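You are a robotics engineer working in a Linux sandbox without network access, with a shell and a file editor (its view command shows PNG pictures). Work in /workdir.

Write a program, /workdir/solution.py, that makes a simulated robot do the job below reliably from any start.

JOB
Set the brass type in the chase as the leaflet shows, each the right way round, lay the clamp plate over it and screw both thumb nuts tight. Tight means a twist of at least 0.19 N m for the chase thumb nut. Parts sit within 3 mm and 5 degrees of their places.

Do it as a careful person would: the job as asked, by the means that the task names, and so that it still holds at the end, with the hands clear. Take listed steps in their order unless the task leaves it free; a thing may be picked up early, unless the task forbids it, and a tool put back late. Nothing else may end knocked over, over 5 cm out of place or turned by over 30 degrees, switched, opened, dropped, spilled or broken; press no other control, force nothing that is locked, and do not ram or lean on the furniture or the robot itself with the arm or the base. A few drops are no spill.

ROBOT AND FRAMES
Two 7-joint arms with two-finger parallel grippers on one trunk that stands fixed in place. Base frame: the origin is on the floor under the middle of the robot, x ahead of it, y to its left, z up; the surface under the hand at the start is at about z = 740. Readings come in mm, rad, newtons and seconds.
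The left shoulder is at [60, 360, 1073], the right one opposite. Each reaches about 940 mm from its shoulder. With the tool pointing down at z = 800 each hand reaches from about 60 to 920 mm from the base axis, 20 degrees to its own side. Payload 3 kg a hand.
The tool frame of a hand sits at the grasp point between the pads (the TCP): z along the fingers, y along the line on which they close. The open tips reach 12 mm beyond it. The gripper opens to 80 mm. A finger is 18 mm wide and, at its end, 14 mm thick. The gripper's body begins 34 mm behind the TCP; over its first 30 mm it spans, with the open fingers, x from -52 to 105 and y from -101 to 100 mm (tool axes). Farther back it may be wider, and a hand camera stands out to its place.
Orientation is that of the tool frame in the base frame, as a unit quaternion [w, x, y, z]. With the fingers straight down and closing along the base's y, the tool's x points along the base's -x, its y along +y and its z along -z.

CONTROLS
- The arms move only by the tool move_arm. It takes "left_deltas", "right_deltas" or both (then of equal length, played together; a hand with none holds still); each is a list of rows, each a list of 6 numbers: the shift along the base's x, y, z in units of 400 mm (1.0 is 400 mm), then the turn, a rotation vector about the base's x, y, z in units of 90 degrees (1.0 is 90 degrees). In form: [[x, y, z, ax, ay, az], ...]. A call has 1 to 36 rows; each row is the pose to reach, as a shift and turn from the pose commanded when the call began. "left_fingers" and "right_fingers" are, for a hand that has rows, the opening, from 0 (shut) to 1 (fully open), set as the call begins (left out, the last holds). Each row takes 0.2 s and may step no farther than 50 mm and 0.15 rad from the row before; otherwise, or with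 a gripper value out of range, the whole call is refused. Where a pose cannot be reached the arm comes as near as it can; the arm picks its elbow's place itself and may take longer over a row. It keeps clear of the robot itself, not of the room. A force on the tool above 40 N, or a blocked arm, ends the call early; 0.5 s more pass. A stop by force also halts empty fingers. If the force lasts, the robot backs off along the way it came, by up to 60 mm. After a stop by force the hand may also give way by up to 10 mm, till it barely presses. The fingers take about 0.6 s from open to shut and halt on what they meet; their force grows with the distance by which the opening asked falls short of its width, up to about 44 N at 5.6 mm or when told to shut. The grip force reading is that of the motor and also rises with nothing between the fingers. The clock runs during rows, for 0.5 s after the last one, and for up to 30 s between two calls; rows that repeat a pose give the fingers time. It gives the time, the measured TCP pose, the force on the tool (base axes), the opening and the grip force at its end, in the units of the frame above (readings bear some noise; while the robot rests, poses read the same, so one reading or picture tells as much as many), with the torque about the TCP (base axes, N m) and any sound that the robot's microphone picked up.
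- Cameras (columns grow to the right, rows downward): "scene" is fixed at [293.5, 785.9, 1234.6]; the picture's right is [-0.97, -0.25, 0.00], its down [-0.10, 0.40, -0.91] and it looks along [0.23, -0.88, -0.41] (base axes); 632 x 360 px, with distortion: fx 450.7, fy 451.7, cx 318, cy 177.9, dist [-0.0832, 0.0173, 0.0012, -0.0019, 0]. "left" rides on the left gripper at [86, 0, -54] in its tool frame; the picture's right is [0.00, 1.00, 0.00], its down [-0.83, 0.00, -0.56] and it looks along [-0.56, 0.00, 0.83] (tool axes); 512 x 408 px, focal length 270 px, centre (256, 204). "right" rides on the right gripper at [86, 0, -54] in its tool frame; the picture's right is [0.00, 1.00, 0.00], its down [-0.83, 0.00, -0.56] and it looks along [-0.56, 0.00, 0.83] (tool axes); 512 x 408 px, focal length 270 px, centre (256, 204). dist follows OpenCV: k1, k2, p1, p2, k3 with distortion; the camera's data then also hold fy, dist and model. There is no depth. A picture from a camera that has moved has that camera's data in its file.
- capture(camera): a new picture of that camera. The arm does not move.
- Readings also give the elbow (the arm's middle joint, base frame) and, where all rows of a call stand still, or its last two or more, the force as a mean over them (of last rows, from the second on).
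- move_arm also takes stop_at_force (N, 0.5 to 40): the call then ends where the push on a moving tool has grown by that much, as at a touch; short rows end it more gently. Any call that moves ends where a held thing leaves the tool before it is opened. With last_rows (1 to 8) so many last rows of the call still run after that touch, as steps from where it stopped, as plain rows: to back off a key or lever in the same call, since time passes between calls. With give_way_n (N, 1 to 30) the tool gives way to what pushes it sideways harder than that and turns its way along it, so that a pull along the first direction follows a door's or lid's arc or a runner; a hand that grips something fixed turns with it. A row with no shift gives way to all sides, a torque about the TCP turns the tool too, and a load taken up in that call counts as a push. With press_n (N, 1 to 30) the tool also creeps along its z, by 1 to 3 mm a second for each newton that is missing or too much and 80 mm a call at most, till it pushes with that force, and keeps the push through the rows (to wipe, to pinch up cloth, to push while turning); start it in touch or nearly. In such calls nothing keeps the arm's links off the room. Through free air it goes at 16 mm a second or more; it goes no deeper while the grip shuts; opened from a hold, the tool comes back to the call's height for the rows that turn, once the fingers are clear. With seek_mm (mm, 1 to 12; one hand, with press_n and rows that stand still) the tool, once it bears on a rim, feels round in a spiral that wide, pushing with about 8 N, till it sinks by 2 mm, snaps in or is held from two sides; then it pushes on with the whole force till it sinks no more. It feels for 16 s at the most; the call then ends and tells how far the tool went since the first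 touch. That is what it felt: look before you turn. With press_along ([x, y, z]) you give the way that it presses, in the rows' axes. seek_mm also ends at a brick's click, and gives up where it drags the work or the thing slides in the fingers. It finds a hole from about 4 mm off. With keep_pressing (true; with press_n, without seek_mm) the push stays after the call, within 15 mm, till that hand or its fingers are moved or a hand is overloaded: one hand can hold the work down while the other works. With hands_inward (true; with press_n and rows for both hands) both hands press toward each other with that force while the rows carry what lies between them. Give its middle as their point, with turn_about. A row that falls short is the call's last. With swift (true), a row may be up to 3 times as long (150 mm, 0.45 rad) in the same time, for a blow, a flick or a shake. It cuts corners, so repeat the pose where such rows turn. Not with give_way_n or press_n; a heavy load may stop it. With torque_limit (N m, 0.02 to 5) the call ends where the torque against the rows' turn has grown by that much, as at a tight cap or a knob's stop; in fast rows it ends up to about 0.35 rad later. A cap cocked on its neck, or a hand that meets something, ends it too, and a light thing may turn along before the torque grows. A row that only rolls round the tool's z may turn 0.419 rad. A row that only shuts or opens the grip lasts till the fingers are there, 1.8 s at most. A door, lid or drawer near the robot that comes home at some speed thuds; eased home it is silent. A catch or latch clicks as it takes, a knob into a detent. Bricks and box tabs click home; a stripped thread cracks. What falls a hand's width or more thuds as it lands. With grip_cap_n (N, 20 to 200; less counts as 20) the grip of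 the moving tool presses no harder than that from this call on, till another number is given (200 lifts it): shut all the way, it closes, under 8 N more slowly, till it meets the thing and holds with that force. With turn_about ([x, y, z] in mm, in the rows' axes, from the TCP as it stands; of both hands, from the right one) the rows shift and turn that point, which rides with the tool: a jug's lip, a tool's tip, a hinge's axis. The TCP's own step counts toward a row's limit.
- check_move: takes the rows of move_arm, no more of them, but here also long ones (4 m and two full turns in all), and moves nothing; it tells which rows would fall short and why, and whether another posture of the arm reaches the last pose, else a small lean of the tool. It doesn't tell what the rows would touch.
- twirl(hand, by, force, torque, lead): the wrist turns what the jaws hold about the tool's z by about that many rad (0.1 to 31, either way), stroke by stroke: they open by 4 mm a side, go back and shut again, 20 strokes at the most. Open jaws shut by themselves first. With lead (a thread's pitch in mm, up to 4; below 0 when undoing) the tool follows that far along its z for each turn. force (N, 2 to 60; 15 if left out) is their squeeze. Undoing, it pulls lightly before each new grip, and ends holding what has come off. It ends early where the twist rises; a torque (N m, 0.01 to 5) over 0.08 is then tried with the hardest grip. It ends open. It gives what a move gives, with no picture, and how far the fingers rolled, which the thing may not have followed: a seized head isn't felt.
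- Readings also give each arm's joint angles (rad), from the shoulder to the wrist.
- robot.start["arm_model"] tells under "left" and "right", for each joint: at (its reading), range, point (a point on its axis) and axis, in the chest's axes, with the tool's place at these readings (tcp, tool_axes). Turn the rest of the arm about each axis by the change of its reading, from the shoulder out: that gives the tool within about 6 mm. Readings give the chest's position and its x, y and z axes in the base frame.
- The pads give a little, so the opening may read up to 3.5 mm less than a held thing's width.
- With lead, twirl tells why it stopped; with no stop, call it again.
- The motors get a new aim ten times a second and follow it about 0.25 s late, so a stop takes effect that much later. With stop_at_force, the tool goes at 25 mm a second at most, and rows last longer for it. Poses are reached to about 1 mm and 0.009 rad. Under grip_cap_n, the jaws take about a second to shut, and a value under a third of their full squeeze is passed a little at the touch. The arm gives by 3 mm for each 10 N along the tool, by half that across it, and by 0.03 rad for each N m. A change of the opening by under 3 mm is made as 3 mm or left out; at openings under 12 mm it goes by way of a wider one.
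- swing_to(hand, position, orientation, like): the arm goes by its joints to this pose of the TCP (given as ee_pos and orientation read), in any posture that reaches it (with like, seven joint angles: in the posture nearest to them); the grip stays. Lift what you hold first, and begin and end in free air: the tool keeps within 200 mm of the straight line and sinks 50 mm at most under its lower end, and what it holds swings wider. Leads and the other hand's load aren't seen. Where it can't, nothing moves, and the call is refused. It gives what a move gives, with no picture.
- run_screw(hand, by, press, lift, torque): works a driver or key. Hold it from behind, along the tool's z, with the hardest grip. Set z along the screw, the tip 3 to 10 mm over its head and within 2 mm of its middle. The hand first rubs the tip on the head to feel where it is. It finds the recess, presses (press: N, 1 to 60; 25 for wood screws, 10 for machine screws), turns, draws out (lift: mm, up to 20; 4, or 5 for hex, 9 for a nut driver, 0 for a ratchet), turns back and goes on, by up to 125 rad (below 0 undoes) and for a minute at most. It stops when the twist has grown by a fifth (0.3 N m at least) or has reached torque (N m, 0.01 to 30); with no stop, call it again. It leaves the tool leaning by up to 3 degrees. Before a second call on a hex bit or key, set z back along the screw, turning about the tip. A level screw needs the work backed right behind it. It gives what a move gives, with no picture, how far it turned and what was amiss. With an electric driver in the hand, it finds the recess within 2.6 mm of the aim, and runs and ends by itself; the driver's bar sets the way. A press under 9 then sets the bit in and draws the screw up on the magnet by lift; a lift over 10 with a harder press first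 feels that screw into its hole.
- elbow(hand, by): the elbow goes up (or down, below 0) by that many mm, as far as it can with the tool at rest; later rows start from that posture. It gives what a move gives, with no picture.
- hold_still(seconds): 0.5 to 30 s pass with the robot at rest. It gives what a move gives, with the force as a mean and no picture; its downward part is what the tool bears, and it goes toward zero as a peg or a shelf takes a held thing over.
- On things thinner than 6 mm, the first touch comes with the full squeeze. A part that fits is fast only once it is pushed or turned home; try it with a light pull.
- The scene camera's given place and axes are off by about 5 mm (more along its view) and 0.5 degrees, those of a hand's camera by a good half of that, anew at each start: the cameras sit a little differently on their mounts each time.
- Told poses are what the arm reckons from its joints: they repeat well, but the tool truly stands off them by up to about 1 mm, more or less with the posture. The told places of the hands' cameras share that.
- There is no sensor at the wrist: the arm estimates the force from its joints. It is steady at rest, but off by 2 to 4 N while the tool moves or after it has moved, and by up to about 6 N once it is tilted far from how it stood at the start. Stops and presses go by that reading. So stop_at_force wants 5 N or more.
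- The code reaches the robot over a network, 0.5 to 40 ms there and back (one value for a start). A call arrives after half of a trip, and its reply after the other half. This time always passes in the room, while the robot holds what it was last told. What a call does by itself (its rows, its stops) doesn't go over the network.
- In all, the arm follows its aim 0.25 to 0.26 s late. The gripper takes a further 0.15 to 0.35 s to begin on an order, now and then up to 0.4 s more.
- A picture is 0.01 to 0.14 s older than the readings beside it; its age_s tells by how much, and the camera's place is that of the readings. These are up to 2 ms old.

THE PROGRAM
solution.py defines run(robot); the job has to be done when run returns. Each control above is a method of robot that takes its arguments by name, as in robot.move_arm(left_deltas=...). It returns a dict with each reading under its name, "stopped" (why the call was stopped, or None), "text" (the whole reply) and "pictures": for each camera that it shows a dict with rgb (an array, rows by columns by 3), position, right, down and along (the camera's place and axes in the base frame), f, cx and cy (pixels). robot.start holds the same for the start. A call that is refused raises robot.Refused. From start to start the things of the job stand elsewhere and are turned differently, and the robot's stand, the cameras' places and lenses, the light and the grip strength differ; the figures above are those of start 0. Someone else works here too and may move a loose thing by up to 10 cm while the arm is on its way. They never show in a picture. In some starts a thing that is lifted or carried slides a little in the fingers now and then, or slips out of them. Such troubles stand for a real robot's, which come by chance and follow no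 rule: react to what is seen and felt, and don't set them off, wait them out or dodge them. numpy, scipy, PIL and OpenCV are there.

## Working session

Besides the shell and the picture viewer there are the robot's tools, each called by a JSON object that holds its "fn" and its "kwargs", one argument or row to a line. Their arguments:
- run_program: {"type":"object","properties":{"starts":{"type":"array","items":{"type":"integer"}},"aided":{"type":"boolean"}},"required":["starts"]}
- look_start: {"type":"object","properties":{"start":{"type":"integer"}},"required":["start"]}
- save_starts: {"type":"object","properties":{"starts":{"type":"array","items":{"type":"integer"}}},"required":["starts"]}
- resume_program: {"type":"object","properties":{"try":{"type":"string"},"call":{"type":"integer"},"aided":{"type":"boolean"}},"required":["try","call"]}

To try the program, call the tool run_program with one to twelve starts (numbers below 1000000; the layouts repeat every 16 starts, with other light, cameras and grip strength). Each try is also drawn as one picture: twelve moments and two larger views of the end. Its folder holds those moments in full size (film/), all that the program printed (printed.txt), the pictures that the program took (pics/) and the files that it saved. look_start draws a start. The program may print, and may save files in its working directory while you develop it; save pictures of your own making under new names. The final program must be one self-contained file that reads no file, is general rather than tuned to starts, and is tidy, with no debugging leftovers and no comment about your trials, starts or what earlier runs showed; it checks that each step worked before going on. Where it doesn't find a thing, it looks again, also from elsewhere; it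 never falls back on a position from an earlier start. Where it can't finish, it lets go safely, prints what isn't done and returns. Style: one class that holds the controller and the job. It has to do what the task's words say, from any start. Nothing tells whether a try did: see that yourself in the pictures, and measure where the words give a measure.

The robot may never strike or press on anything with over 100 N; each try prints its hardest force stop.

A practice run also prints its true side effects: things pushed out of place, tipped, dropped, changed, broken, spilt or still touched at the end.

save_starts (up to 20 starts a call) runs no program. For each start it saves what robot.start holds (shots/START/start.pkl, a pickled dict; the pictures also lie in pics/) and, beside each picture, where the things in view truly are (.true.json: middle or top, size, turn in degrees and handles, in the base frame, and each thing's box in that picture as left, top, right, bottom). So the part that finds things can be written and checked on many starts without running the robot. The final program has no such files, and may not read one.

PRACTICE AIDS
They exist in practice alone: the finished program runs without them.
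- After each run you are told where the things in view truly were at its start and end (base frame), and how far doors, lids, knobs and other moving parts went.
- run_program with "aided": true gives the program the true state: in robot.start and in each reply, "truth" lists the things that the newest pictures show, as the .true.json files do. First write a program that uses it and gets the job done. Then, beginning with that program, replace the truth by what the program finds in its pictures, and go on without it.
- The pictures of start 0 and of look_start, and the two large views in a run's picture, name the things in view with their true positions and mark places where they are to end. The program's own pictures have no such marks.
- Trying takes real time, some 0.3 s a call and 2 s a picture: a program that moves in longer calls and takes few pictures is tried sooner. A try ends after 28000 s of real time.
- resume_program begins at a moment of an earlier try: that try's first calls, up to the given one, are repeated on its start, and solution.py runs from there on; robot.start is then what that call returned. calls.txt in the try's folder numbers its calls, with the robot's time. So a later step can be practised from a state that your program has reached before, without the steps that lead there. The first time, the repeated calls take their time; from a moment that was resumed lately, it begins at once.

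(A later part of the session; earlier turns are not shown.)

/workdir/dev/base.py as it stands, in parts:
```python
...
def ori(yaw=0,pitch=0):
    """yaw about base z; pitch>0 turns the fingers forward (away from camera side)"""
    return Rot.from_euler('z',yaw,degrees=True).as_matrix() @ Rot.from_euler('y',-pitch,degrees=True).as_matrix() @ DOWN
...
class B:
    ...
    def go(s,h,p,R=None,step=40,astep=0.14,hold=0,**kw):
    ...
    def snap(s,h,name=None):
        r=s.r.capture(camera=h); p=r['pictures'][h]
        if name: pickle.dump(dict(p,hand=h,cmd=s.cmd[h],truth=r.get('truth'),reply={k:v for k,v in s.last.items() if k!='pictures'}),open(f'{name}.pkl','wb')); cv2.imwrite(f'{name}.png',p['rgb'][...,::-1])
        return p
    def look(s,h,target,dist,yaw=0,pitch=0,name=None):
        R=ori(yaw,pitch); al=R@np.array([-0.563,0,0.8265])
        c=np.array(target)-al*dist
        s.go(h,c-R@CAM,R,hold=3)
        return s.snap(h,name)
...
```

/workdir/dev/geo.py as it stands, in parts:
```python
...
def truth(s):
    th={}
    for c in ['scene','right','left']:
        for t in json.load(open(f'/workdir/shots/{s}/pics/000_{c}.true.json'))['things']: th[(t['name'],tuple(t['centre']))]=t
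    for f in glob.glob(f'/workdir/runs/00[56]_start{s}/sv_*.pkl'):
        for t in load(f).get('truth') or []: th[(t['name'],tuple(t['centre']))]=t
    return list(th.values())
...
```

```bash
cd /workdir; ls; ls dev runs; cat dev/base.py; cat dev/vis.py
```

```text
dev
pics
runs
shots
solution.py
start0
tab.py
dev:
base.py
chasefit.pkl
fitchase.py
fitchase2.py
geo.py
glyph_txt.py
glyphdata.pkl
glyphs.py
meas.py
mkpoly.py
mont.py
t1.py
vis.py
vis2.py

runs:
002_start1
003_start0
004_start1
005_start0
005_start1
005_start2
005_start3
005_start4
005_start5
005_start6
005_start7
006_start10
006_start11
006_start12
006_start13
006_start14
006_start15
006_start8
006_start9
007_start13
007_start15
import numpy as np, cv2, pickle
from scipy.spatial.transform import Rotation as Rot
DOWN = np.array([[-1.,0,0],[0,1,0],[0,0,-1]])
def ori(yaw=0,pitch=0):
    """yaw about base z; pitch>0 turns the fingers forward (away from camera side)"""
    return Rot.from_euler('z',yaw,degrees=True).as_matrix() @ Rot.from_euler('y',-pitch,degrees=True).as_matrix() @ DOWN
CAM=np.array([86,0,-54.])
class B:
    def __init__(s,robot):
        s.r=robot; s.last=robot.start; s.cmd={}
        for h in ('left','right'):
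            s.cmd[h]=s.pose(h)
        s.n=0
    def pose(s,h):
        q=s.last[h+'_orientation']
        return np.array(s.last[h+'_ee_pos'],float), Rot.from_quat([q[1],q[2],q[3],q[0]]).as_matrix()
    def go(s,h,p,R=None,step=40,astep=0.14,hold=0,**kw):
        p0,R0=s.cmd[h]; p=np.array(p,float)
        if R is None: R=R0
        rv=Rot.from_matrix(R@R0.T).as_rotvec()
        n=max(1,int(np.ceil(max(np.linalg.norm(p-p0)/step,np.linalg.norm(rv)/astep))))
        rows=[list((p-p0)*k/n/400)+list(rv*k/n/(np.pi/2)) for k in range(1,n+1)]
        rows+= [rows[-1]]*hold
        if 'fingers' in kw: kw[h+'_fingers']=kw.pop('fingers')
        s.last=s.r.move_arm(**{h+'_deltas':rows},**kw)
        s.cmd[h]=(p,R)
        if s.last['stopped'] or 'out of reach' in s.last['text']:
            print('stopped',s.last['stopped'],[l for l in s.last['text'].split('\n') if 'reach' in l]); s.cmd[h]=s.pose(h)
        return s.last
    def snap(s,h,name=None):
        r=s.r.capture(camera=h); p=r['pictures'][h]
        if name: pickle.dump(dict(p,hand=h,cmd=s.cmd[h],truth=r.get('truth'),reply={k:v for k,v in s.last.items() if k!='pictures'}),open(f'{name}.pkl','wb')); cv2.imwrite(f'{name}.png',p['rgb'][...,::-1])
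        return p
    def look(s,h,target,dist,yaw=0,pitch=0,name=None):
        R=ori(yaw,pitch); al=R@np.array([-0.563,0,0.8265])
        c=np.array(target)-al*dist
        s.go(h,c-R@CAM,R,hold=3)
        return s.snap(h,name)
    def cam_at(s,h,c,yaw,pitch,name):
        R=ori(yaw,pitch); s.go(h,np.array(c,float)-R@CAM,R,hold=3); return s.snap(h,name)
import numpy as np, cv2
from types import SimpleNamespace
from scipy.spatial.transform import Rotation
from numpy.linalg import inv, norm

def pose(xyz=(0, 0, 0), turn=(0, 0, 0)):
    T = np.eye(4)
    T[:3, :3] = Rotation.from_rotvec(turn).as_matrix()
    T[:3, 3] = xyz
    return T
def flat(x, y, z, yaw=0.0): return pose((x, y, z), (0, 0, yaw))
def yaw_of(T): return np.arctan2(T[1, 0], T[0, 0])
def carry(T, points): return np.asarray(points, float) @ T[:3, :3].T + T[:3, 3]
def box(x0,x1,y0,y1,z0,z1): return np.array([(x,y,z) for x in (x0,x1) for y in (y0,y1) for z in (z0,z1)],float)
MOUNT = np.array([[0, -0.8268, -0.5625, 86.0], [1, 0, 0, 0], [0, -0.5625, 0.8268, -54.3], [0, 0, 0, 1]])
DARKER=(-.33,-.34,-.33); LESS_RED=(-1,.7,.3)
def rim(x0, x1, y0, y1, z, change, side=0, hollow=False, radius=0.0, step=2.0):
    rows = []
    c = np.array([(x0, y0, z), (x1, y0, z), (x1, y1, z), (x0, y1, z)], float)
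    for a, b in zip(c, np.roll(c, -1, 0)):
        n = norm(b - a); d = (b - a) / n
        out = np.cross(d, (0, 0, -1 if hollow else 1))
        for s in np.linspace(2, n - 2, max(5, int(n / (step if n>60 else step/2)))):
            rows.append([*(a + s * d), *d, *out, *change, side, radius])
    return np.array(rows)
def ring(x, y, r, z, change, side=0, hollow=False, count=24):
    a = np.arange(count) * 2 * np.pi / count; s=-1 if hollow else 1
    return np.array([[x + r * u, y + r * v, z, -v, u, 0, s*u, s*v, 0, *change, side, 0] for u, v in zip(np.cos(a), np.sin(a))])
CHASE_COARSE=np.vstack([rim(-100.1,100.1,-42.1,-33.9,10.2,LESS_RED), rim(-108.6,108.6,-43.6,43.6,8.6,LESS_RED,side=-1,radius=1.4)])
CHASE_EDGES=np.vstack([CHASE_COARSE, rim(-54.6,54.6,-15.6,15.6,14.5,DARKER,1,True), rim(-60,60,-21,21,14.5,DARKER,1),
   rim(66.1,89.9,-15.9,15.9,15.5,DARKER,1), rim(-89.9,-66.1,-15.9,15.9,15.5,DARKER,1)])

def make_view(p, hand, opening, fix=np.eye(4)):
    told = np.eye(4)
    told[:3, :3] = Rotation.from_matrix(np.array([p['right'], p['down'], p['along']]).T).as_matrix()
    told[:3, 3] = p['position']
    v=SimpleNamespace(hand=hand, told=told, eye=told @ fix, tool=told @ inv(MOUNT), f=p['f'], centre=np.array([p['cx'], p['cy']]) - .5,
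                      rgb=p['rgb'].astype(np.float32))
    v.free=np.zeros(v.rgb.shape[:2],np.uint8); v.free[4:-4,4:-4]=1
    for s in (-1,1):
        w=opening/2
        hide(v,v.tool,box(-12,12,s*(w-2.5),s*(w+17),-11,14)); hide(v,v.tool,np.vstack([box(-12,12,s*(w+5),s*(w+17),-10,-6),box(-13,13,s*(w+2),s*(w+30),-36,-26)]))
    return v
def pixels(v, P):
    return P[..., :2] / np.maximum(P[..., 2:], 1.0) * v.f + v.centre
def hide(v,T,corners):
    q=pixels(v,carry(inv(v.eye)@T,corners))
    cv2.fillConvexPoly(v.free,cv2.convexHull(np.clip(q,-3000,3000).round().astype(np.int32)),0)
def sample(image,q,how=cv2.INTER_LINEAR):
    q=q.astype(np.float32)
    return cv2.remap(image,q[...,0],q[...,1],how)
def find_edges(v, M, edges, reach):
    """M: the thing in the camera's frame"""
    P=carry(M,edges[:,:3]); along=edges[:,3:6]@M[:3,:3].T; out=edges[:,6:9]@M[:3,:3].T
    across=np.cross(along,P); across/=norm(across,axis=1,keepdims=True)
    across*=np.sign((across*out).sum(1,keepdims=True))
    P=P+across*edges[:,13:]
    q=pixels(v,P); n=across[:,:2]/norm(across[:,:2],axis=1,keepdims=True)
    facing=-(P*out).sum(1)/norm(P,axis=1)
    side=edges[:,12]
    use=(P[:,2]>20)&np.where(side>0,facing>0.25,np.where(side<0,facing<-0.08,True))&(sample(v.free,q[None],cv2.INTER_NEAREST)[0]>0)
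    if not use.any(): return np.zeros((0,3)),np.zeros((0,2)),np.zeros((0,2)),0
    P,q,n=P[use],q[use],n[use]
    s=np.arange(-reach-1,reach+1.01,.25)
    line=q[:,None]+n[:,None]*s[:,None]
    t=n[:,None,::-1]*(.8,-.8)
    profile=(sum(sample(v.rgb,line+k*t,cv2.INTER_CUBIC) for k in(-1,0,1))*edges[use,None,9:12]).sum(2)/3
    slope=profile[:,6:]-profile[:,:-6]
    k=slope[:,1:-1].argmax(1)+1; i=np.arange(len(k))
    a,b,c=slope[i,k-1],slope[i,k],slope[i,k+1]
    off=s[k+3]+.125*(a-c)/np.minimum(a-2*b+c,-1e-6)
    ok=(b>4)&(b>=a)&(b>=c)
    return carry(inv(M),P[ok]),(q+n*off[:,None])[ok],n[ok],int(use.sum())
def solve(misfit,x,sigma,scale,rounds=3):
    for _ in range(rounds):
        r=misfit(x)
        J=np.stack([(misfit(x+d)-r)/1e-3 for d in np.diag(sigma*1e-3)],1)
        w=1/(1+(r/scale)**2)/max(scale,.6)**2
        x=x-sigma*np.linalg.solve(J.T@(J*w[:,None])+np.eye(len(x)),J.T@(w*r)+x/sigma)
    return x
def fit_edges(views, place, sigma, stages):
    """place(x) -> for each view the thing's pose in its camera's frame; stages: (edges, reach)"""
    sigma=np.array(sigma,float); x=np.zeros(len(sigma))
    for edges,reach in stages:
        found=[find_edges(v,M,edges,reach) for v,M in zip(views,place(x))]
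        def misfit(x):
            return np.concatenate([((pixels(v,carry(M,P))-q)*n).sum(1) for v,M,(P,q,n,_) in zip(views,place(x),found)])
        x=solve(misfit,x,sigma,reach/4)
    r=misfit(x)
    return x,(abs(r)<.7).sum()/max(sum(f[3] for f in found),20),r
def calibrate(views,chase,slack=(.25,.0007)):
    def place(x):
        C=chase@flat(*x[6:10]); fix=pose(x[:3],x[3:6])
        return [inv(v.told@fix@pose(e[:3],e[3:]))@C for v,e in zip(views,x[10:].reshape(-1,6))]
    sigma=[2.5]*3+[.006]*3+[5,5,5,.05]+([slack[0]]*3+[slack[1]]*3)*len(views)
    x,q,r=fit_edges(views,place,sigma,[(CHASE_COARSE,r) for r in (12,7,4)]+[(CHASE_EDGES,r) for r in (3,2,1.5)])
    return pose(x[:3],x[3:6]),chase@flat(*x[6:10]),q,x,r
def pv(f,fix=np.eye(4)):
    import pickle
    p=pickle.load(open(f,'rb')); v=make_view(p,p['hand'],p['reply'][p['hand']+'_gripper_width'],fix); v.raw=p; return v
```

```bash
cd /workdir; cat dev/vis2.py; cat dev/geo.py; cat dev/t1.py; cat solution.py; head -c 1500 dev/glyph_txt.py
```

```text
from vis import *
from glyph_txt import GLYPHS
WIDTH=dict(sprig=25.8,T=18.8,E=16.8,A=20.8,tea=23.8,N=22.4,S=15.0)
FACE=23.1
def grid(x0,x1,y0,y1,step):
    x,y=np.meshgrid(np.arange(x0,x1+1e-6,step),np.arange(y0,y1+1e-6,step))
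    return np.stack([x,y,np.zeros_like(x)],-1)
def draw(kind):
    image=np.zeros((289,337),np.uint8)
    parts=[np.array([p.split(',') for p in part.split()],float)*1.2+(168,144) for part in GLYPHS[kind].split(';')]
    cv2.fillPoly(image,[(p*16).round().astype(np.int32) for p in parts],255,shift=4)
    return image.astype(np.float32)/255
ART={k:draw(k) for k in GLYPHS}
def stencil(kind,points,blur):
    return sample(cv2.GaussianBlur(ART[kind],(0,0),blur*12),points[...,:2]*12+(168,144))
def flatten(v,T,points,image=None):
    return sample(v.rgb if image is None else image,pixels(v,carry(inv(v.eye)@T,points)))
def balance(v):
    """scale the colours so that the table top has a standard teal"""
    r,g,b=v.rgb[::4,::4].reshape(-1,3).T
    teal=(g>1.18*r)&(b>1.08*r)&(g>30)
    if teal.sum()>300:
        v.rgb=v.rgb*(np.float32([80,115,110])/np.median(v.rgb[::4,::4].reshape(-1,3)[teal],0))
def fit_face(v,kind,place,sigma,rounds=6):
    sigma=np.array(sigma,float); x=np.zeros(len(sigma))
    P=grid(-14,14,-12,12,1/3); M=place(x)
    q=pixels(v,carry(M,[(0,0,FACE),(1,0,FACE),(0,1,FACE)])); J=(q[1:]-q[0]).T
    d=grid(-3,3,-3,3,1/3)[...,:2]@J.T
    kernel=np.exp(-(d**2).sum(-1)/(2*.9**2)).astype(np.float32)
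    sharp=stencil(kind,P,.15)
    want=cv2.filter2D(sharp,-1,kernel/kernel.sum())
    P[...,2]=FACE
    near=cv2.GaussianBlur(sharp,(0,0),3.5)>.1
    use=near&(abs(P[...,0])<WIDTH[kind]/2-.4)&(abs(P[...,1])<10.6)
    seen=use&(sample(v.free,pixels(v,carry(M,P)),cv2.INTER_NEAREST)>0)
    if seen.sum()<.5*use.sum(): return x,0.0
    P,want=P[seen],want[seen]; want=(want-want.mean())/want.std()
    red=np.ascontiguousarray(v.rgb[...,0])
    def misfit(x):
        got=sample(red,pixels(v,carry(place(x),P))[None],cv2.INTER_CUBIC)[0]
        return (got-got.mean())/(got.std()+1e-3)-want
    x=solve2(misfit,x,sigma,1.0,1.5,rounds,np.where(sigma>.25,.1,.005))
    return x,1-np.mean(misfit(x)**2)/2
def solve2(misfit,x,sigma,scale,noise,rounds,steps):
    for _ in range(rounds):
        r=misfit(x)
        J=np.stack([(misfit(x+d)-misfit(x-d))/(2*d.sum()) for d in np.diag(steps)],1)*sigma
        w=1/(1+(r/scale)**2)/noise**2
        x=x-sigma*np.linalg.solve(J.T@(J*w[:,None])+np.eye(len(x)),J.T@(w*r)+x/sigma)
    return x
SMALL={k:stencil(k,grid(-(n:=np.floor((w/2-.5)/.75)*.75),n,-10.5,10.5,.75),.7) for k,w in WIDTH.items()}
def name_face(v,x,y,table,kinds=None):
    P=grid(-21,21,-18,18,.75); red=np.ascontiguousarray(v.rgb[...,0]); best={}
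    for yaw in np.radians(np.arange(0,360,10)):
        T=flat(x,y,table+FACE,yaw); patch=flatten(v,T,P,red)
        for k in kinds or WIDTH:
            m=cv2.matchTemplate(patch,SMALL[k],cv2.TM_CCOEFF_NORMED); _,s,_,(i,j)=cv2.minMaxLoc(m)
            if s>best.get(k,(-1,))[0]: best[k]=(s,T@pose(((i-(m.shape[1]-1)/2)*.75,(j-(m.shape[0]-1)/2)*.75,-FACE)))
    out=[]
    for k in sorted(best,key=lambda k:-best[k][0])[:3]:
        s,T=best[k]
        if s<.5: continue
        d,s2=fit_face(v,k,lambda d:inv(v.eye)@T@flat(d[0],d[1],0,d[2]),[2,2,.15],4)
        out.append((s2,k,T@flat(d[0],d[1],0,d[2]),s))
    return sorted(out,key=lambda o:-o[0])
NUT_EDGES=np.vstack([ring(0,0,12.8,11,(-.8,-.2,0),count=40),ring(0,0,3.1,11,(-.6,-.4,0),hollow=True,count=16)])
def brass_spots(v,table):
    P=grid(200,1000,-650,650,2.); T=pose((0,0,table+13))
    r,g,b=np.moveaxis(v.rgb,2,0)
    gold=np.clip((np.minimum(r,g)-b)/(g+20),0,.4)*v.free
    m=cv2.GaussianBlur(flatten(v,T,P,gold),(0,0),3)
    wide=cv2.GaussianBlur(m,(0,0),9)
    peak=(m>=cv2.dilate(m,np.ones((9,9),np.uint8)))&(m>.12)&(m>1.5*wide)
    return P[peak][:,:2]
def name_nut(v,x,y,table):
    P=grid(-24,24,-24,24,.75); T=flat(x,y,table+11)
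    rr=norm(grid(-15,15,-15,15,.75),axis=2)
    want=cv2.GaussianBlur(((rr<13)&(rr>3.1)).astype(np.float32),(0,0),1.2)
    m=cv2.matchTemplate(flatten(v,T,P)[...,0],want,cv2.TM_CCOEFF_NORMED); _,s,_,(i,j)=cv2.minMaxLoc(m)
    T=T@pose(((i-12)*.75,(j-12)*.75,-11))
    d,q,r=fit_edges([v],lambda d:[inv(v.eye)@T@pose((*d,0))],[2,2],[(NUT_EDGES,2.5),(NUT_EDGES,1.5)])
    return s,q,T@pose((*d,0))
import numpy as np, cv2, pickle
from scipy.spatial.transform import Rotation as Rot
def load(f):
    p=pickle.load(open(f,'rb')); return p
def camRT(p):
    R=np.array([p['right'],p['down'],p['along']],float).T
    u,_,vt=np.linalg.svd(R); return u@vt, np.array(p['position'],float)
def proj(p,X,RT=None):
    R,t=RT or camRT(p); Y=(np.asarray(X,float)-t)@R
    return np.stack([p['f']*Y[...,0]/Y[...,2]+p['cx'],p['f']*Y[...,1]/Y[...,2]+p['cy']],-1)
def tool(r,h):
    q=r[h+'_orientation']; return Rot.from_quat([q[1],q[2],q[3],q[0]]).as_matrix(),np.array(r[h+'_ee_pos'],float)
def rectify(p,c,z,size,ppm,yaw=0,RT=None,interp=cv2.INTER_CUBIC):
    """top view: image right = local x, image up = local y"""
    w,h=int(size[0]*ppm),int(size[1]*ppm)
    u,v=np.meshgrid((np.arange(w)-(w-1)/2)/ppm,-(np.arange(h)-(h-1)/2)/ppm)
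    a=np.radians(yaw)
    X=np.stack([c[0]+u*np.cos(a)-v*np.sin(a),c[1]+u*np.sin(a)+v*np.cos(a),np.full_like(u,z)],-1)
    q=proj(p,X,RT).astype(np.float32)
    return cv2.remap(p['rgb'],q[...,0],q[...,1],interp)
def save(f,im): cv2.imwrite(f,im[...,::-1])
import json,glob
def truth(s):
    th={}
    for c in ['scene','right','left']:
        for t in json.load(open(f'/workdir/shots/{s}/pics/000_{c}.true.json'))['things']: th[(t['name'],tuple(t['centre']))]=t
    for f in glob.glob(f'/workdir/runs/00[56]_start{s}/sv_*.pkl'):
        for t in load(f).get('truth') or []: th[(t['name'],tuple(t['centre']))]=t
    return list(th.values())
def survey(s): return {f[-6:-4]:load(f) for f in sorted(glob.glob(f'/workdir/runs/00[56]_start{s}/sv_*.pkl'))}
LEAF={0:(930,-171,-95),1:(941,153,-99),2:(872,56,-90),3:(916,145,-95),4:(949,123,-84),5:(1034,40,-80),6:(980,37,-103),7:(902,110,-84),8:(941,17,-100),9:(926,38,-87),10:(912,158,-97),11:(931,18,-98),12:(961,-26,-88),13:(911,-105,-76),14:(1010,0,-90),15:(920,84,-103)}
import sys,time; sys.path.insert(0,'dev')
from vis2 import *
import geo
NAMES={'sprig die':'sprig','letter t type':'T','letter e type':'E','letter a type':'A','tea character type':'tea','letter n type':'N','letter s type':'S','chase thumb nut':'nut'}
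good=[];bad=[];nut=[];nutbad=[];t0=time.time()
for s in range(16):
    TR=[t for t in geo.truth(s) if t['name'] in NAMES]; found=set()
    for name,p in geo.survey(s).items():
        if name=='r3': continue
        v=make_view(p,p['hand'],80); balance(v)
        for x,y in brass_spots(v,740):
            i=min(range(len(TR)),key=lambda i:norm(np.array(TR[i]['centre'][:2])-(x,y))); t=TR[i]; k=NAMES[t['name']] if norm(np.array(t['centre'][:2])-(x,y))<20 else None
            sn,qn,Tn=name_nut(v,x,y,740)
            (nut if k=='nut' else nutbad).append((round(sn,2),round(qn,2),s,name,k))
            if k=='nut' and sn>.75: found.add(i)
            o=name_face(v,x,y,740)
            for sc,kk,T,s0 in o:
                e=(np.degrees(yaw_of(T))-t['yaw']+180)%360-180
                if kk==k and (abs(e)<10 or k in 'NS'):
                    good.append((round(float(sc),2),s,name,k,round(float(sc-max([a[0] for a in o if a[1]!=k]+[0])),2),round(e,1)))
                    if sc>.8: found.add(i)
                else: bad.append((round(float(sc),2),s,name,k,kk,round(e),int(x),int(y)))
    print(s,'missing',[(TR[i]['name'],TR[i]['centre']) for i in range(len(TR)) if i not in found],round(time.time()-t0))
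print(len(good),sorted(good)[:25],np.percentile([g[0] for g in good],[10,25,50]));print(sorted(bad)[::-1][:25])
print(sorted(nut)[:12],np.median([n[:2] for n in nut],0));print(sorted(nutbad,key=lambda a:-a[0])[:12])
import numpy as np, cv2, pickle
from scipy.spatial.transform import Rotation as Rot
DOWN = np.array([[-1.,0,0],[0,1,0],[0,0,-1]])
def ori(yaw=0,pitch=0):
    """yaw about base z; pitch>0 turns the fingers forward (away from camera side)"""
    return Rot.from_euler('z',yaw,degrees=True).as_matrix() @ Rot.from_euler('y',-pitch,degrees=True).as_matrix() @ DOWN
CAM=np.array([86,0,-54.])
class B:
    def __init__(s,robot):
        s.r=robot; s.last=robot.start; s.cmd={}
        for h in ('left','right'):
            s.cmd[h]=s.pose(h)
        s.n=0
    def pose(s,h):
        q=s.last[h+'_orientation']
        return np.array(s.last[h+'_ee_pos'],float), Rot.from_quat([q[1],q[2],q[3],q[0]]).as_matrix()
    def go(s,h,p,R=None,step=40,astep=0.14,hold=0,**kw):
        p0,R0=s.cmd[h]; p=np.array(p,float)
        if R is None: R=R0
        rv=Rot.from_matrix(R@R0.T).as_rotvec()
        n=max(1,int(np.ceil(max(np.linalg.norm(p-p0)/step,np.linalg.norm(rv)/astep))))
        rows=[list((p-p0)*k/n/400)+list(rv*k/n/(np.pi/2)) for k in range(1,n+1)]
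        rows+= [rows[-1]]*hold
        if 'fingers' in kw: kw[h+'_fingers']=kw.pop('fingers')
        s.last=s.r.move_arm(**{h+'_deltas':rows},**kw)
        s.cmd[h]=(p,R)
        if s.last['stopped'] or 'out of reach' in s.last['text']:
            print('stopped',s.last['stopped'],[l for l in s.last['text'].split('\n') if 'reach' in l]); s.cmd[h]=s.pose(h)
        return s.last
    def snap(s,h,name=None):
        r=s.r.capture(camera=h); p=r['pictures'][h]
        if name: pickle.dump(dict(p,hand=h,cmd=s.cmd[h],truth=r.get('truth'),reply={k:v for k,v in s.last.items() if k!='pictures'}),open(f'{name}.pkl','wb')); cv2.imwrite(f'{name}.png',p['rgb'][...,::-1])
        return p
    def look(s,h,target,dist,yaw=0,pitch=0,name=None):
        R=ori(yaw,pitch); al=R@np.array([-0.563,0,0.8265])
        c=np.array(target)-al*dist
        s.go(h,c-R@CAM,R,hold=3)
        return s.snap(h,name)
    def cam_at(s,h,c,yaw,pitch,name):
        R=ori(yaw,pitch); s.go(h,np.array(c,float)-R@CAM,R,hold=3); return s.snap(h,name)
def run(robot):
    b=B(robot)
    T=robot.start['truth']
    C=np.array([t for t in T if t['name']=='type chase'][0]['centre']); C[2]=750
    for h,o,sg in (('right','left',1),('left','right',-1)):
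        b.go(o,[400,sg*430,1000],ori())
        b.go(h,[C[0]-50,C[1],950],ori())
        for k,(yaw,pitch,d) in enumerate([(0,0,250),(0,-30,180),(-35,0,165),(90,0,150),(90,25,180),(150,0,165)]):
            b.look(h,C,d,yaw*sg,pitch,f'{h}_cal_{k:02d}')
        b.go(h,[C[0]-50,C[1],900],ori(sg*60))
        if h=='right':
            print(robot.check_move(right_deltas=[[0,-1.2,0,0,0,-1.2]])['text'])
            print(robot.check_move(right_deltas=[[0,0,0,0,0,-2.5]])['text'])
            print(robot.check_move(right_deltas=[[0.8,0,-0.3,0,0,0]]))
        for n,t in enumerate(T):
            c=np.array(t['centre'])
            if ('type' in t['name'] or 'die' in t['name'] or 'nut' in t['name']) and t['name']!='type chase' and (c[1]-C[1])*sg<0 and c[0]<700:
                c[2]=763
                for k,(yaw,pitch,d) in enumerate([(-20,-30,125),(25,-30,125),(70,-30,125),(t['yaw']%180,0,125),(t['yaw']%180-90,0,125)]):
                    if k>=3: yaw=(yaw*sg+60)%180-60
                    b.look(h,c,d,yaw*sg,pitch,f'{h}_obj{n}_{k}')
        b.go(h,b.cmd[h][0]+[0,0,100],ori(0))
GLYPHS = {
    "sprig": """
        -110,72 -111,69 -75,22 -7,14 -5,-24 -8,-26 -36,6 -107,18 -112,17 -112,14 -76,-34 -8,-41 -6,-44
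        -6,-89 -4,-92 6,-91 7,-67 10,-64 73,-58 77,-56 112,-13 112,-8 107,-6 41,-16 33,-19 8,-47 7,-13
        10,-10 77,-2 109,39 112,47 70,43 36,37 11,8 8,7 8,36 23,57 24,65 5,92 -4,91 -24,65 -24,60 -6,37
        -7,30 -10,31 -37,62""",
    "T": """
        -72,93 -75,87 -78,31 -74,27 -68,27 -63,30 -54,54 -40,72 -22,78 -18,78 -16,74 -16,-67 -23,-76
        -48,-80 -52,-85 -50,-91 -46,-94 50,-93 52,-88 50,-80 24,-76 19,-73 16,-67 16,75 18,78 24,78
        42,72 54,56 64,30 74,27 78,31 74,91 70,94""",
    "E": """
        -54,92 -58,42 -54,38 -46,38 -40,59 -29,74 -8,80 14,80 16,78 17,11 15,8 -4,7 -11,10 -20,18 -24,40
        -33,40 -36,35 -34,-38 -30,-40 -25,-38 -21,-22 -12,-8 0,-6 15,-6 17,-10 16,-64 13,-76 8,-79
        -11,-80 -30,-76 -40,-70 -48,-58 -56,-29 -66,-27 -68,-37 -64,-92 66,-92 68,-89 66,-82 47,-76
        42,-66 41,22 43,70 50,78 66,81 68,84 68,91 31,94""",
    "A": """
        6,43 12,35 28,-10 28,-14 24,-16 -11,-16 -15,-13 ; -6,93 -13,80 -65,-68 -72,-77 -86,-80 -89,-85
        -88,-91 -84,-94 -18,-94 -14,-90 -14,-82 -17,-80 -30,-77 -34,-71 -33,-61 -22,-34 -18,-31 31,-31
        36,-34 40,-45 43,-65 38,-74 21,-81 20,-91 24,-93 85,-93 89,-88 88,-80 72,-74 59,-57 6,89 2,94""",
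    "tea": """
        16,7 20,8 38,-6 29,-8 18,-6 15,-2 ; -14,6 -14,-2 -18,-6 -37,-7 -42,-4 -22,9 -18,10 ; 98,71 92,75
        58,75 54,80 54,90 49,94 28,92 2
```

View /workdir/start0/pics/000_scene.png

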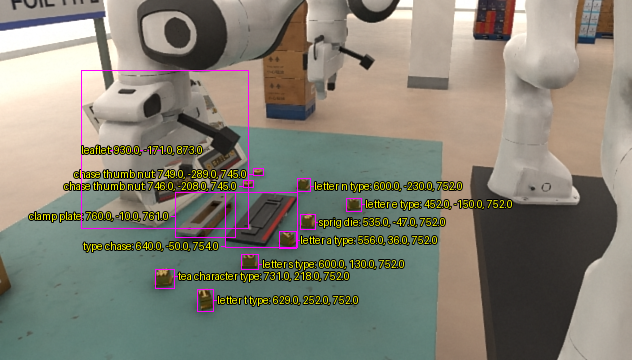

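```bash
cd /workdir; python3 - <<'E'
import sys; sys.path.insert(0,'dev')
import geo
for s in range(16):
    T=geo.truth(s)
    print(s,' '.join(f"{t['name'].replace('letter ','').replace(' type','').replace('chase thumb ','').replace(' character','').replace(' die','')[:7]}({t['centre'][0]:.0f},{t['centre'][1]:.0f},{t['yaw']:.0f})" for t in sorted(T,key=lambda t:t['name'])))
print(geo.truth(1))
E
cat dev/mont.py; cat dev/meas.py
```

```text
0 nut(746,-208,60) nut(749,-289,138) clamp p(760,-10,-90) leaflet(930,-171,-95) a(556,36,-107) e(452,-150,-65) n(600,-230,-94) s(600,130,-76) t(629,252,-142) parts c(1070,420,-87) sprig(535,-47,94) tea(731,218,114) type ch(640,-50,-90)
1 nut(619,-52,160) nut(616,-117,-127) clamp p(710,140,-90) leaflet(941,153,-99) a(616,259,53) e(338,-56,95) n(550,-80,-94) s(550,280,-76) t(540,386,-71) seconds(1030,-360,-93) sprig(587,-245,-54) tea(744,397,116) type ch(590,100,-90)
2 nut(651,-157,82) nut(697,-233,-80) clamp p(710,40,-90) leaflet(872,56,-90) a(671,210,-150) e(446,-140,-99) n(550,-180,-94) s(550,180,-76) t(415,164,104) parts c(1020,470,-87) sprig(501,111,163) tea(587,358,-34) type ch(590,0,-90)
3 nut(737,22,92) nut(552,-107,163) clamp p(760,140,-90) leaflet(916,145,-95) a(752,331,-68) e(515,-55,-26) n(600,-80,-94) s(600,280,-76) t(627,433,-156) sprig(764,-101,-56) tea(640,369,-178) type ch(640,100,-90)
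4 nut(753,12,22) nut(708,-143,94) clamp p(760,140,-90) leaflet(949,123,-84) a(695,318,-76) e(439,-28,152) n(600,-80,-94) s(600,280,-76) t(652,452,-104) sprig(520,110,-118) tea(683,391,-1) type ch(640,100,-90)
5 nut(868,20,-129) nut(638,-239,-35) clamp p(810,140,-90) leaflet(1034,40,-80) a(780,281,160) e(486,-116,-14) n(650,-80,-94) s(650,280,-76) t(512,333,8) sprig(783,-159,15) tea(671,456,24) type ch(690,100,-90)
6 nut(732,-125,-121) nut(668,-117,167) clamp p(760,90,-90) leaflet(980,37,-103) a(747,220,76) e(468,-235,86) n(600,-130,-94) s(600,230,-76) t(571,295,-135) sprig(557,16,-67) tea(646,202,-3) type ch(640,50,-90)
7 nut(719,-50,132) nut(634,-202,82) clamp p(710,90,-90) leaflet(902,110,-84) a(618,201,61) e(605,-100,17) n(550,-130,-94) s(550,230,-76) t(467,211,-19) parts c(1020,520,-87) seconds(1030,-410,-93) sprig(706,-135,-15) tea(577,319,167) type ch(590,50,-90)
8 nut(744,-236,44) nut(595,-175,159) clamp p(710,90,-90) leaflet(941,17,-100) a(665,251,-46) e(418,-202,-116) n(550,-130,-94) s(550,230,-76) t(643,361,-139) parts c(1020,520,-87) seconds(1030,-410,-93) sprig(510,-51,-145) tea(739,220,-70) type ch(590,50,-90)
9 nut(724,-79,-52) nut(640,-181,-24) clamp p(710,90,-90) leaflet(926,38,-87) a(693,220,21) e(484,-127,-81) n(550,-130,-94) s(550,230,-76) t(500,226,-124) parts c(1020,520,-87) seconds(1030,-410,-93) sprig(711,-236,171) tea(669,318,166) type ch(590,50,-90)
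10 nut(684,-216,-26) nut(753,-170,78) clamp p(710,90,-90) leaflet(912,158,-97) a(698,246,121) e(613,-147,171) n(550,-130,-94) s(550,230,-76) t(479,211,-57) parts c(1020,520,-87) seconds(1030,-410,-93) sprig(468,31,140) tea(623,248,52) type ch(590,50,-90)
11 nut(767,-64,140) nut(611,-144,60) clamp p(710,90,-90) leaflet(931,18,-98) a(643,260,-71) e(497,-210,112) n(550,-130,-94) s(550,230,-76) t(493,296,-26) parts c(1020,520,-87) seconds(1030,-410,-93) sprig(666,-83,-14) tea(575,302,-2) type ch(590,50,-90)
12 nut(748,-255,-109) nut(818,-286,-77) clamp p(760,40,-90) leaflet(961,-26,-88) a(556,175,-4) e(544,-311,-65) n(600,-180,-94) s(600,180,-76) t(521,124,-45) sprig(738,-153,92) tea(739,227,72) type ch(640,0,-90)
13 nut(735,-152,-167) nut(687,-229,-66) clamp p(710,40,-90) leaflet(911,-105,-76) a(707,164,93) e(503,-228,-6) n(550,-180,-94) s(550,180,-76) t(408,217,51) parts c(1020,470,-87) sprig(475,31,-23) tea(685,307,72) type ch(590,0,-90)
14 nut(827,-177,-37) nut(594,-145,-134) clamp p(810,40,-90) leaflet(1029,-88,-102) a(717,209,138) e(553,-331,-155) n(650,-180,-94) s(650,180,-76) t(666,307,-166) sprig(607,93,-150) tea(665,229,121) type ch(690,0,-90)
15 nut(674,-159,-36) nut(645,-218,134) clamp p(710,40,-90) leaflet(920,84,-103) a(635,176,112) e(447,-201,-90) n(550,-180,-94) s(550,180,-76) t(558,256,117) parts c(1020,470,-87) sprig(498,-188,-49) tea(642,267,2) type ch(590,0,-90)
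[{'name': 'sprig die', 'centre': [587.0, -245.0, 752.0], 'size': [26.0, 30.0, 23.0], 'yaw': -54.0, 'tilt': 0, 'foot_top_z': [740.0, 763.0]}, {'name': 'letter t type', 'centre': [540.0, 386.0, 752.0], 'size': [19.0, 30.0, 23.0], 'yaw': -71.0, 'tilt': 0, 'foot_top_z': [740.0, 763.0]}, {'name': 'letter e type', 'centre': [338.0, -56.0, 752.0], 'size': [17.0, 30.0, 23.0], 'yaw': 95.0, 'tilt': 0, 'foot_top_z': [740.0, 763.0]}, {'name': 'letter a type', 'centre': [616.0, 259.0, 752.0], 'size': [21.0, 30.0, 23.0], 'yaw': 53.0, 'tilt': 0, 'foot_top_z': [740.0, 763.0]}, {'name': 'tea character type', 'centre': [744.0, 397.0, 752.0], 'size': [24.0, 30.0, 23.0], 'yaw': 116.0, 'tilt': 0, 'foot_top_z': [740.0, 763.0]}, {'name': 'clamp plate', 'centre': [710.0, 140.0, 761.0], 'size': [192.0, 48.0, 6.0], 'yaw': -90.0, 'tilt': 0, 'foot_top_z': [758.0, 764.0]}, {'name': 'chase thumb nut', 'centre': [619.0, -52.0, 745.0], 'size': [26.0, 26.0, 11.0], 'yaw': 160.0, 'tilt': 0, 'foot_top_z': [740.0, 751.0]}, {'name': 'chase thumb nut', 'centre': [616.0, -117.0, 745.0], 'size': [26.0, 26.0, 11.0], 'yaw': -127.0, 'tilt': 0, 'foot_top_z': [740.0, 751.0]}, {'name': 'letter n type', 'centre': [550.0, -80.0, 752.0], 'size': [22.0, 30.0, 23.0], 'yaw': -94.0, 'tilt': 0, 'foot_top_z': [740.0, 763.0]}, {'name': 'letter s type', 'centre': [550.0, 280.0, 752.0], 'size': [15.0, 30.0, 23.0], 'yaw': -76.0, 'tilt': 0, 'foot_top_z': [740.0, 763.0]}, {'name': 'type chase', 'centre': [590.0, 100.0, 754.0], 'size': [220.0, 90.0, 29.0], 'yaw': -90.0, 'tilt': 0, 'foot_top_z': [740.0, 769.0]}, {'name': 'leaflet', 'centre': [941.0, 153.0, 873.0], 'size': [420.0, 193.0, 265.0], 'yaw': -99.0, 'tilt': 0, 'foot_top_z': [740.0, 1005.0]}, {'name': 'seconds bin', 'centre': [1030.0, -360.0, 770.0], 'size': [200.0, 140.0, 60.0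], 'yaw': -93.0, 'tilt': 0, 'foot_top_z': [740.0, 800.0]}]
import sys
from PIL import Image
out,cols,sc,rot=sys.argv[1],int(sys.argv[2]),float(sys.argv[3]),int(sys.argv[4])
ims=[Image.open(f).convert('RGB').rotate(rot) for f in sys.argv[5:]]
ims=[m.resize((int(m.width*sc),int(m.height*sc)),Image.LANCZOS) for m in ims]
w=max(m.width for m in ims);h=max(m.height for m in ims)
M=Image.new('RGB',(w*cols,h*((len(ims)+cols-1)//cols)))
for i,m in enumerate(ims): M.paste(m,((i%cols)*w,(i//cols)*h))
M.save(out)
import sys,glob,time,pickle; sys.path.insert(0,'dev')
from vis import *
np.set_printoptions(precision=2,suppress=True,linewidth=200)
def getcal(run,h):
    V=[pv(f) for f in sorted(glob.glob(f'runs/{run}/{h}_c*.pkl'))]
    C=[t for t in V[0].raw['truth'] if t['name']=='type chase'][0]['centre']
    fix,ch,q,x,r=calibrate(V,flat(C[0],C[1],740,-np.pi/2))
    for v,e in zip(V,x[10:].reshape(-1,6)): v.eye=v.told@fix@pose(e[:3],e[3:])
    return V,fix,ch
def rect(v,T,x0,x1,y0,y1,ppm):
    X,Y=np.meshgrid(np.arange(x0*ppm,x1*ppm+.5)/ppm,np.arange(y1*ppm,y0*ppm-.5,-1)/ppm)
    return sample(v.rgb,pixels(v,carry(inv(v.eye)@T,np.stack([X,Y,0*X],-1))),cv2.INTER_CUBIC)
def grid(im,x0,y1,ppm,step=5):
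    im=(255*(np.clip(im,0,255)/255)**.7).astype(np.uint8).copy()
    for x in range(-200,200,step):
        for y in range(-200,200,step):
            cv2.circle(im,(int(round((x-x0)*ppm)),int(round((y1-y)*ppm))),1 if (x,y)!=(0,0) else 3,(255,0,255),-1)
    return im
def save(f,im): cv2.imwrite(f,np.clip(im,0,255).astype(np.uint8)[...,::-1])
```

```bash
cd /workdir; cat dev/base.py > solution.py; cat >> solution.py <<'E'
def say(b,h,tag):
    r=b.last
    print(tag,np.round(r[h+'_ee_pos'],1).tolist(),'F',r[h+'_contact_force'],'w',r[h+'_gripper_width'],'g',r[h+'_grip_force'],r['stopped'] or '')
def run(robot):
    b=B(robot)
    P=dict(sprig=(587,-245,-54,'right',41.5),T=(540,386,-71,'left',18.9),E=(338,-56,95,'right',0.8),A=(616,259,53,'left',-18.2),tea=(744,397,116,'left',-41.5))
    C=np.array([590,100.])
    b.go('left',[400,430,1000],ori()); b.go('right',[400,-430,1000],ori())
    for h,sg in (('right',1),('left',-1)):
        b.go(h,[C[0]-50,C[1],950],ori())
        for k,(yaw,pitch,d) in enumerate([(0,-30,180),(-35,0,165),(90,0,150),(150,0,165)]):
            b.look(h,[*C,750],d,yaw*sg,pitch,f'{h}_cal_{k:02d}')
        b.go(h,[C[0]-50,C[1],950],ori(sg*60))
        b.go(h,[400,-sg*430,1000],ori())
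    def turn(h,p,y0,y1):
        n=int(abs(y1-y0)//100)+1; p0=b.cmd[h][0]
        for k in range(1,n+1): b.go(h,p0+(np.array(p)-p0)*k/n,ori(y0+(y1-y0)*k/n),hold=2*(k==n))
    for k,(x,y,yaw,h,cx) in P.items():
        sg=1 if h=='right' else -1
        ty=(yaw+180+100)%360-100 if h=='right' else (yaw+200)%360-200
        a=np.radians(yaw); off=-2*np.array([np.cos(a),np.sin(a)])
        g=np.array([x,y])+off
        turn(h,[*g,830],0,ty)
        r=b.snap(h,f'{k}_0pre')
        t=min(r and b.r.capture(camera=h)['truth'],key=lambda t:0 if (f'letter {k.lower()} ' in t['name'] or t['name'].startswith(k+' ')) else 1)
        print(k,t['name'],t['centre'],t['yaw'])
        g=np.array(t['centre'][:2])+off
        b.go(h,[*g,830],hold=1,fingers=.55)
        b.go(h,[*g,785],hold=2); b.snap(h,f'{k}_1near')
        b.go(h,[*g,759],step=10,hold=2); say(b,h,'down'); b.snap(h,f'{k}_2down')
        b.go(h,[*g,759],fingers=0); say(b,h,'shut'); b.snap(h,f'{k}_3shut')
        b.go(h,[*g,820],step=20,hold=2); say(b,h,'up'); b.snap(h,f'{k}_4up')
        q=np.array([C[0],C[1]-cx+2])
        turn(h,[*q,820],ty,sg*90); say(b,h,'over'); b.snap(h,f'{k}_5over')
        b.go(h,[*q,778 if k=='sprig' else 795],step=15,hold=2); say(b,h,'low'); b.snap(h,f'{k}_6low')
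        b.go(h,[*q,766],step=5,stop_at_force=6); say(b,h,'set'); b.snap(h,f'{k}_7set')
        b.go(h,b.cmd[h][0],fingers=.4); say(b,h,'open');
        b.go(h,b.cmd[h][0]+[0,0,50],step=15,hold=2); b.snap(h,f'{k}_8left')
        turn(h,[400,-sg*430,1000],sg*90,0)
        b.go(h,b.cmd[h][0],fingers=1)
E
```

```text
(no output)
```

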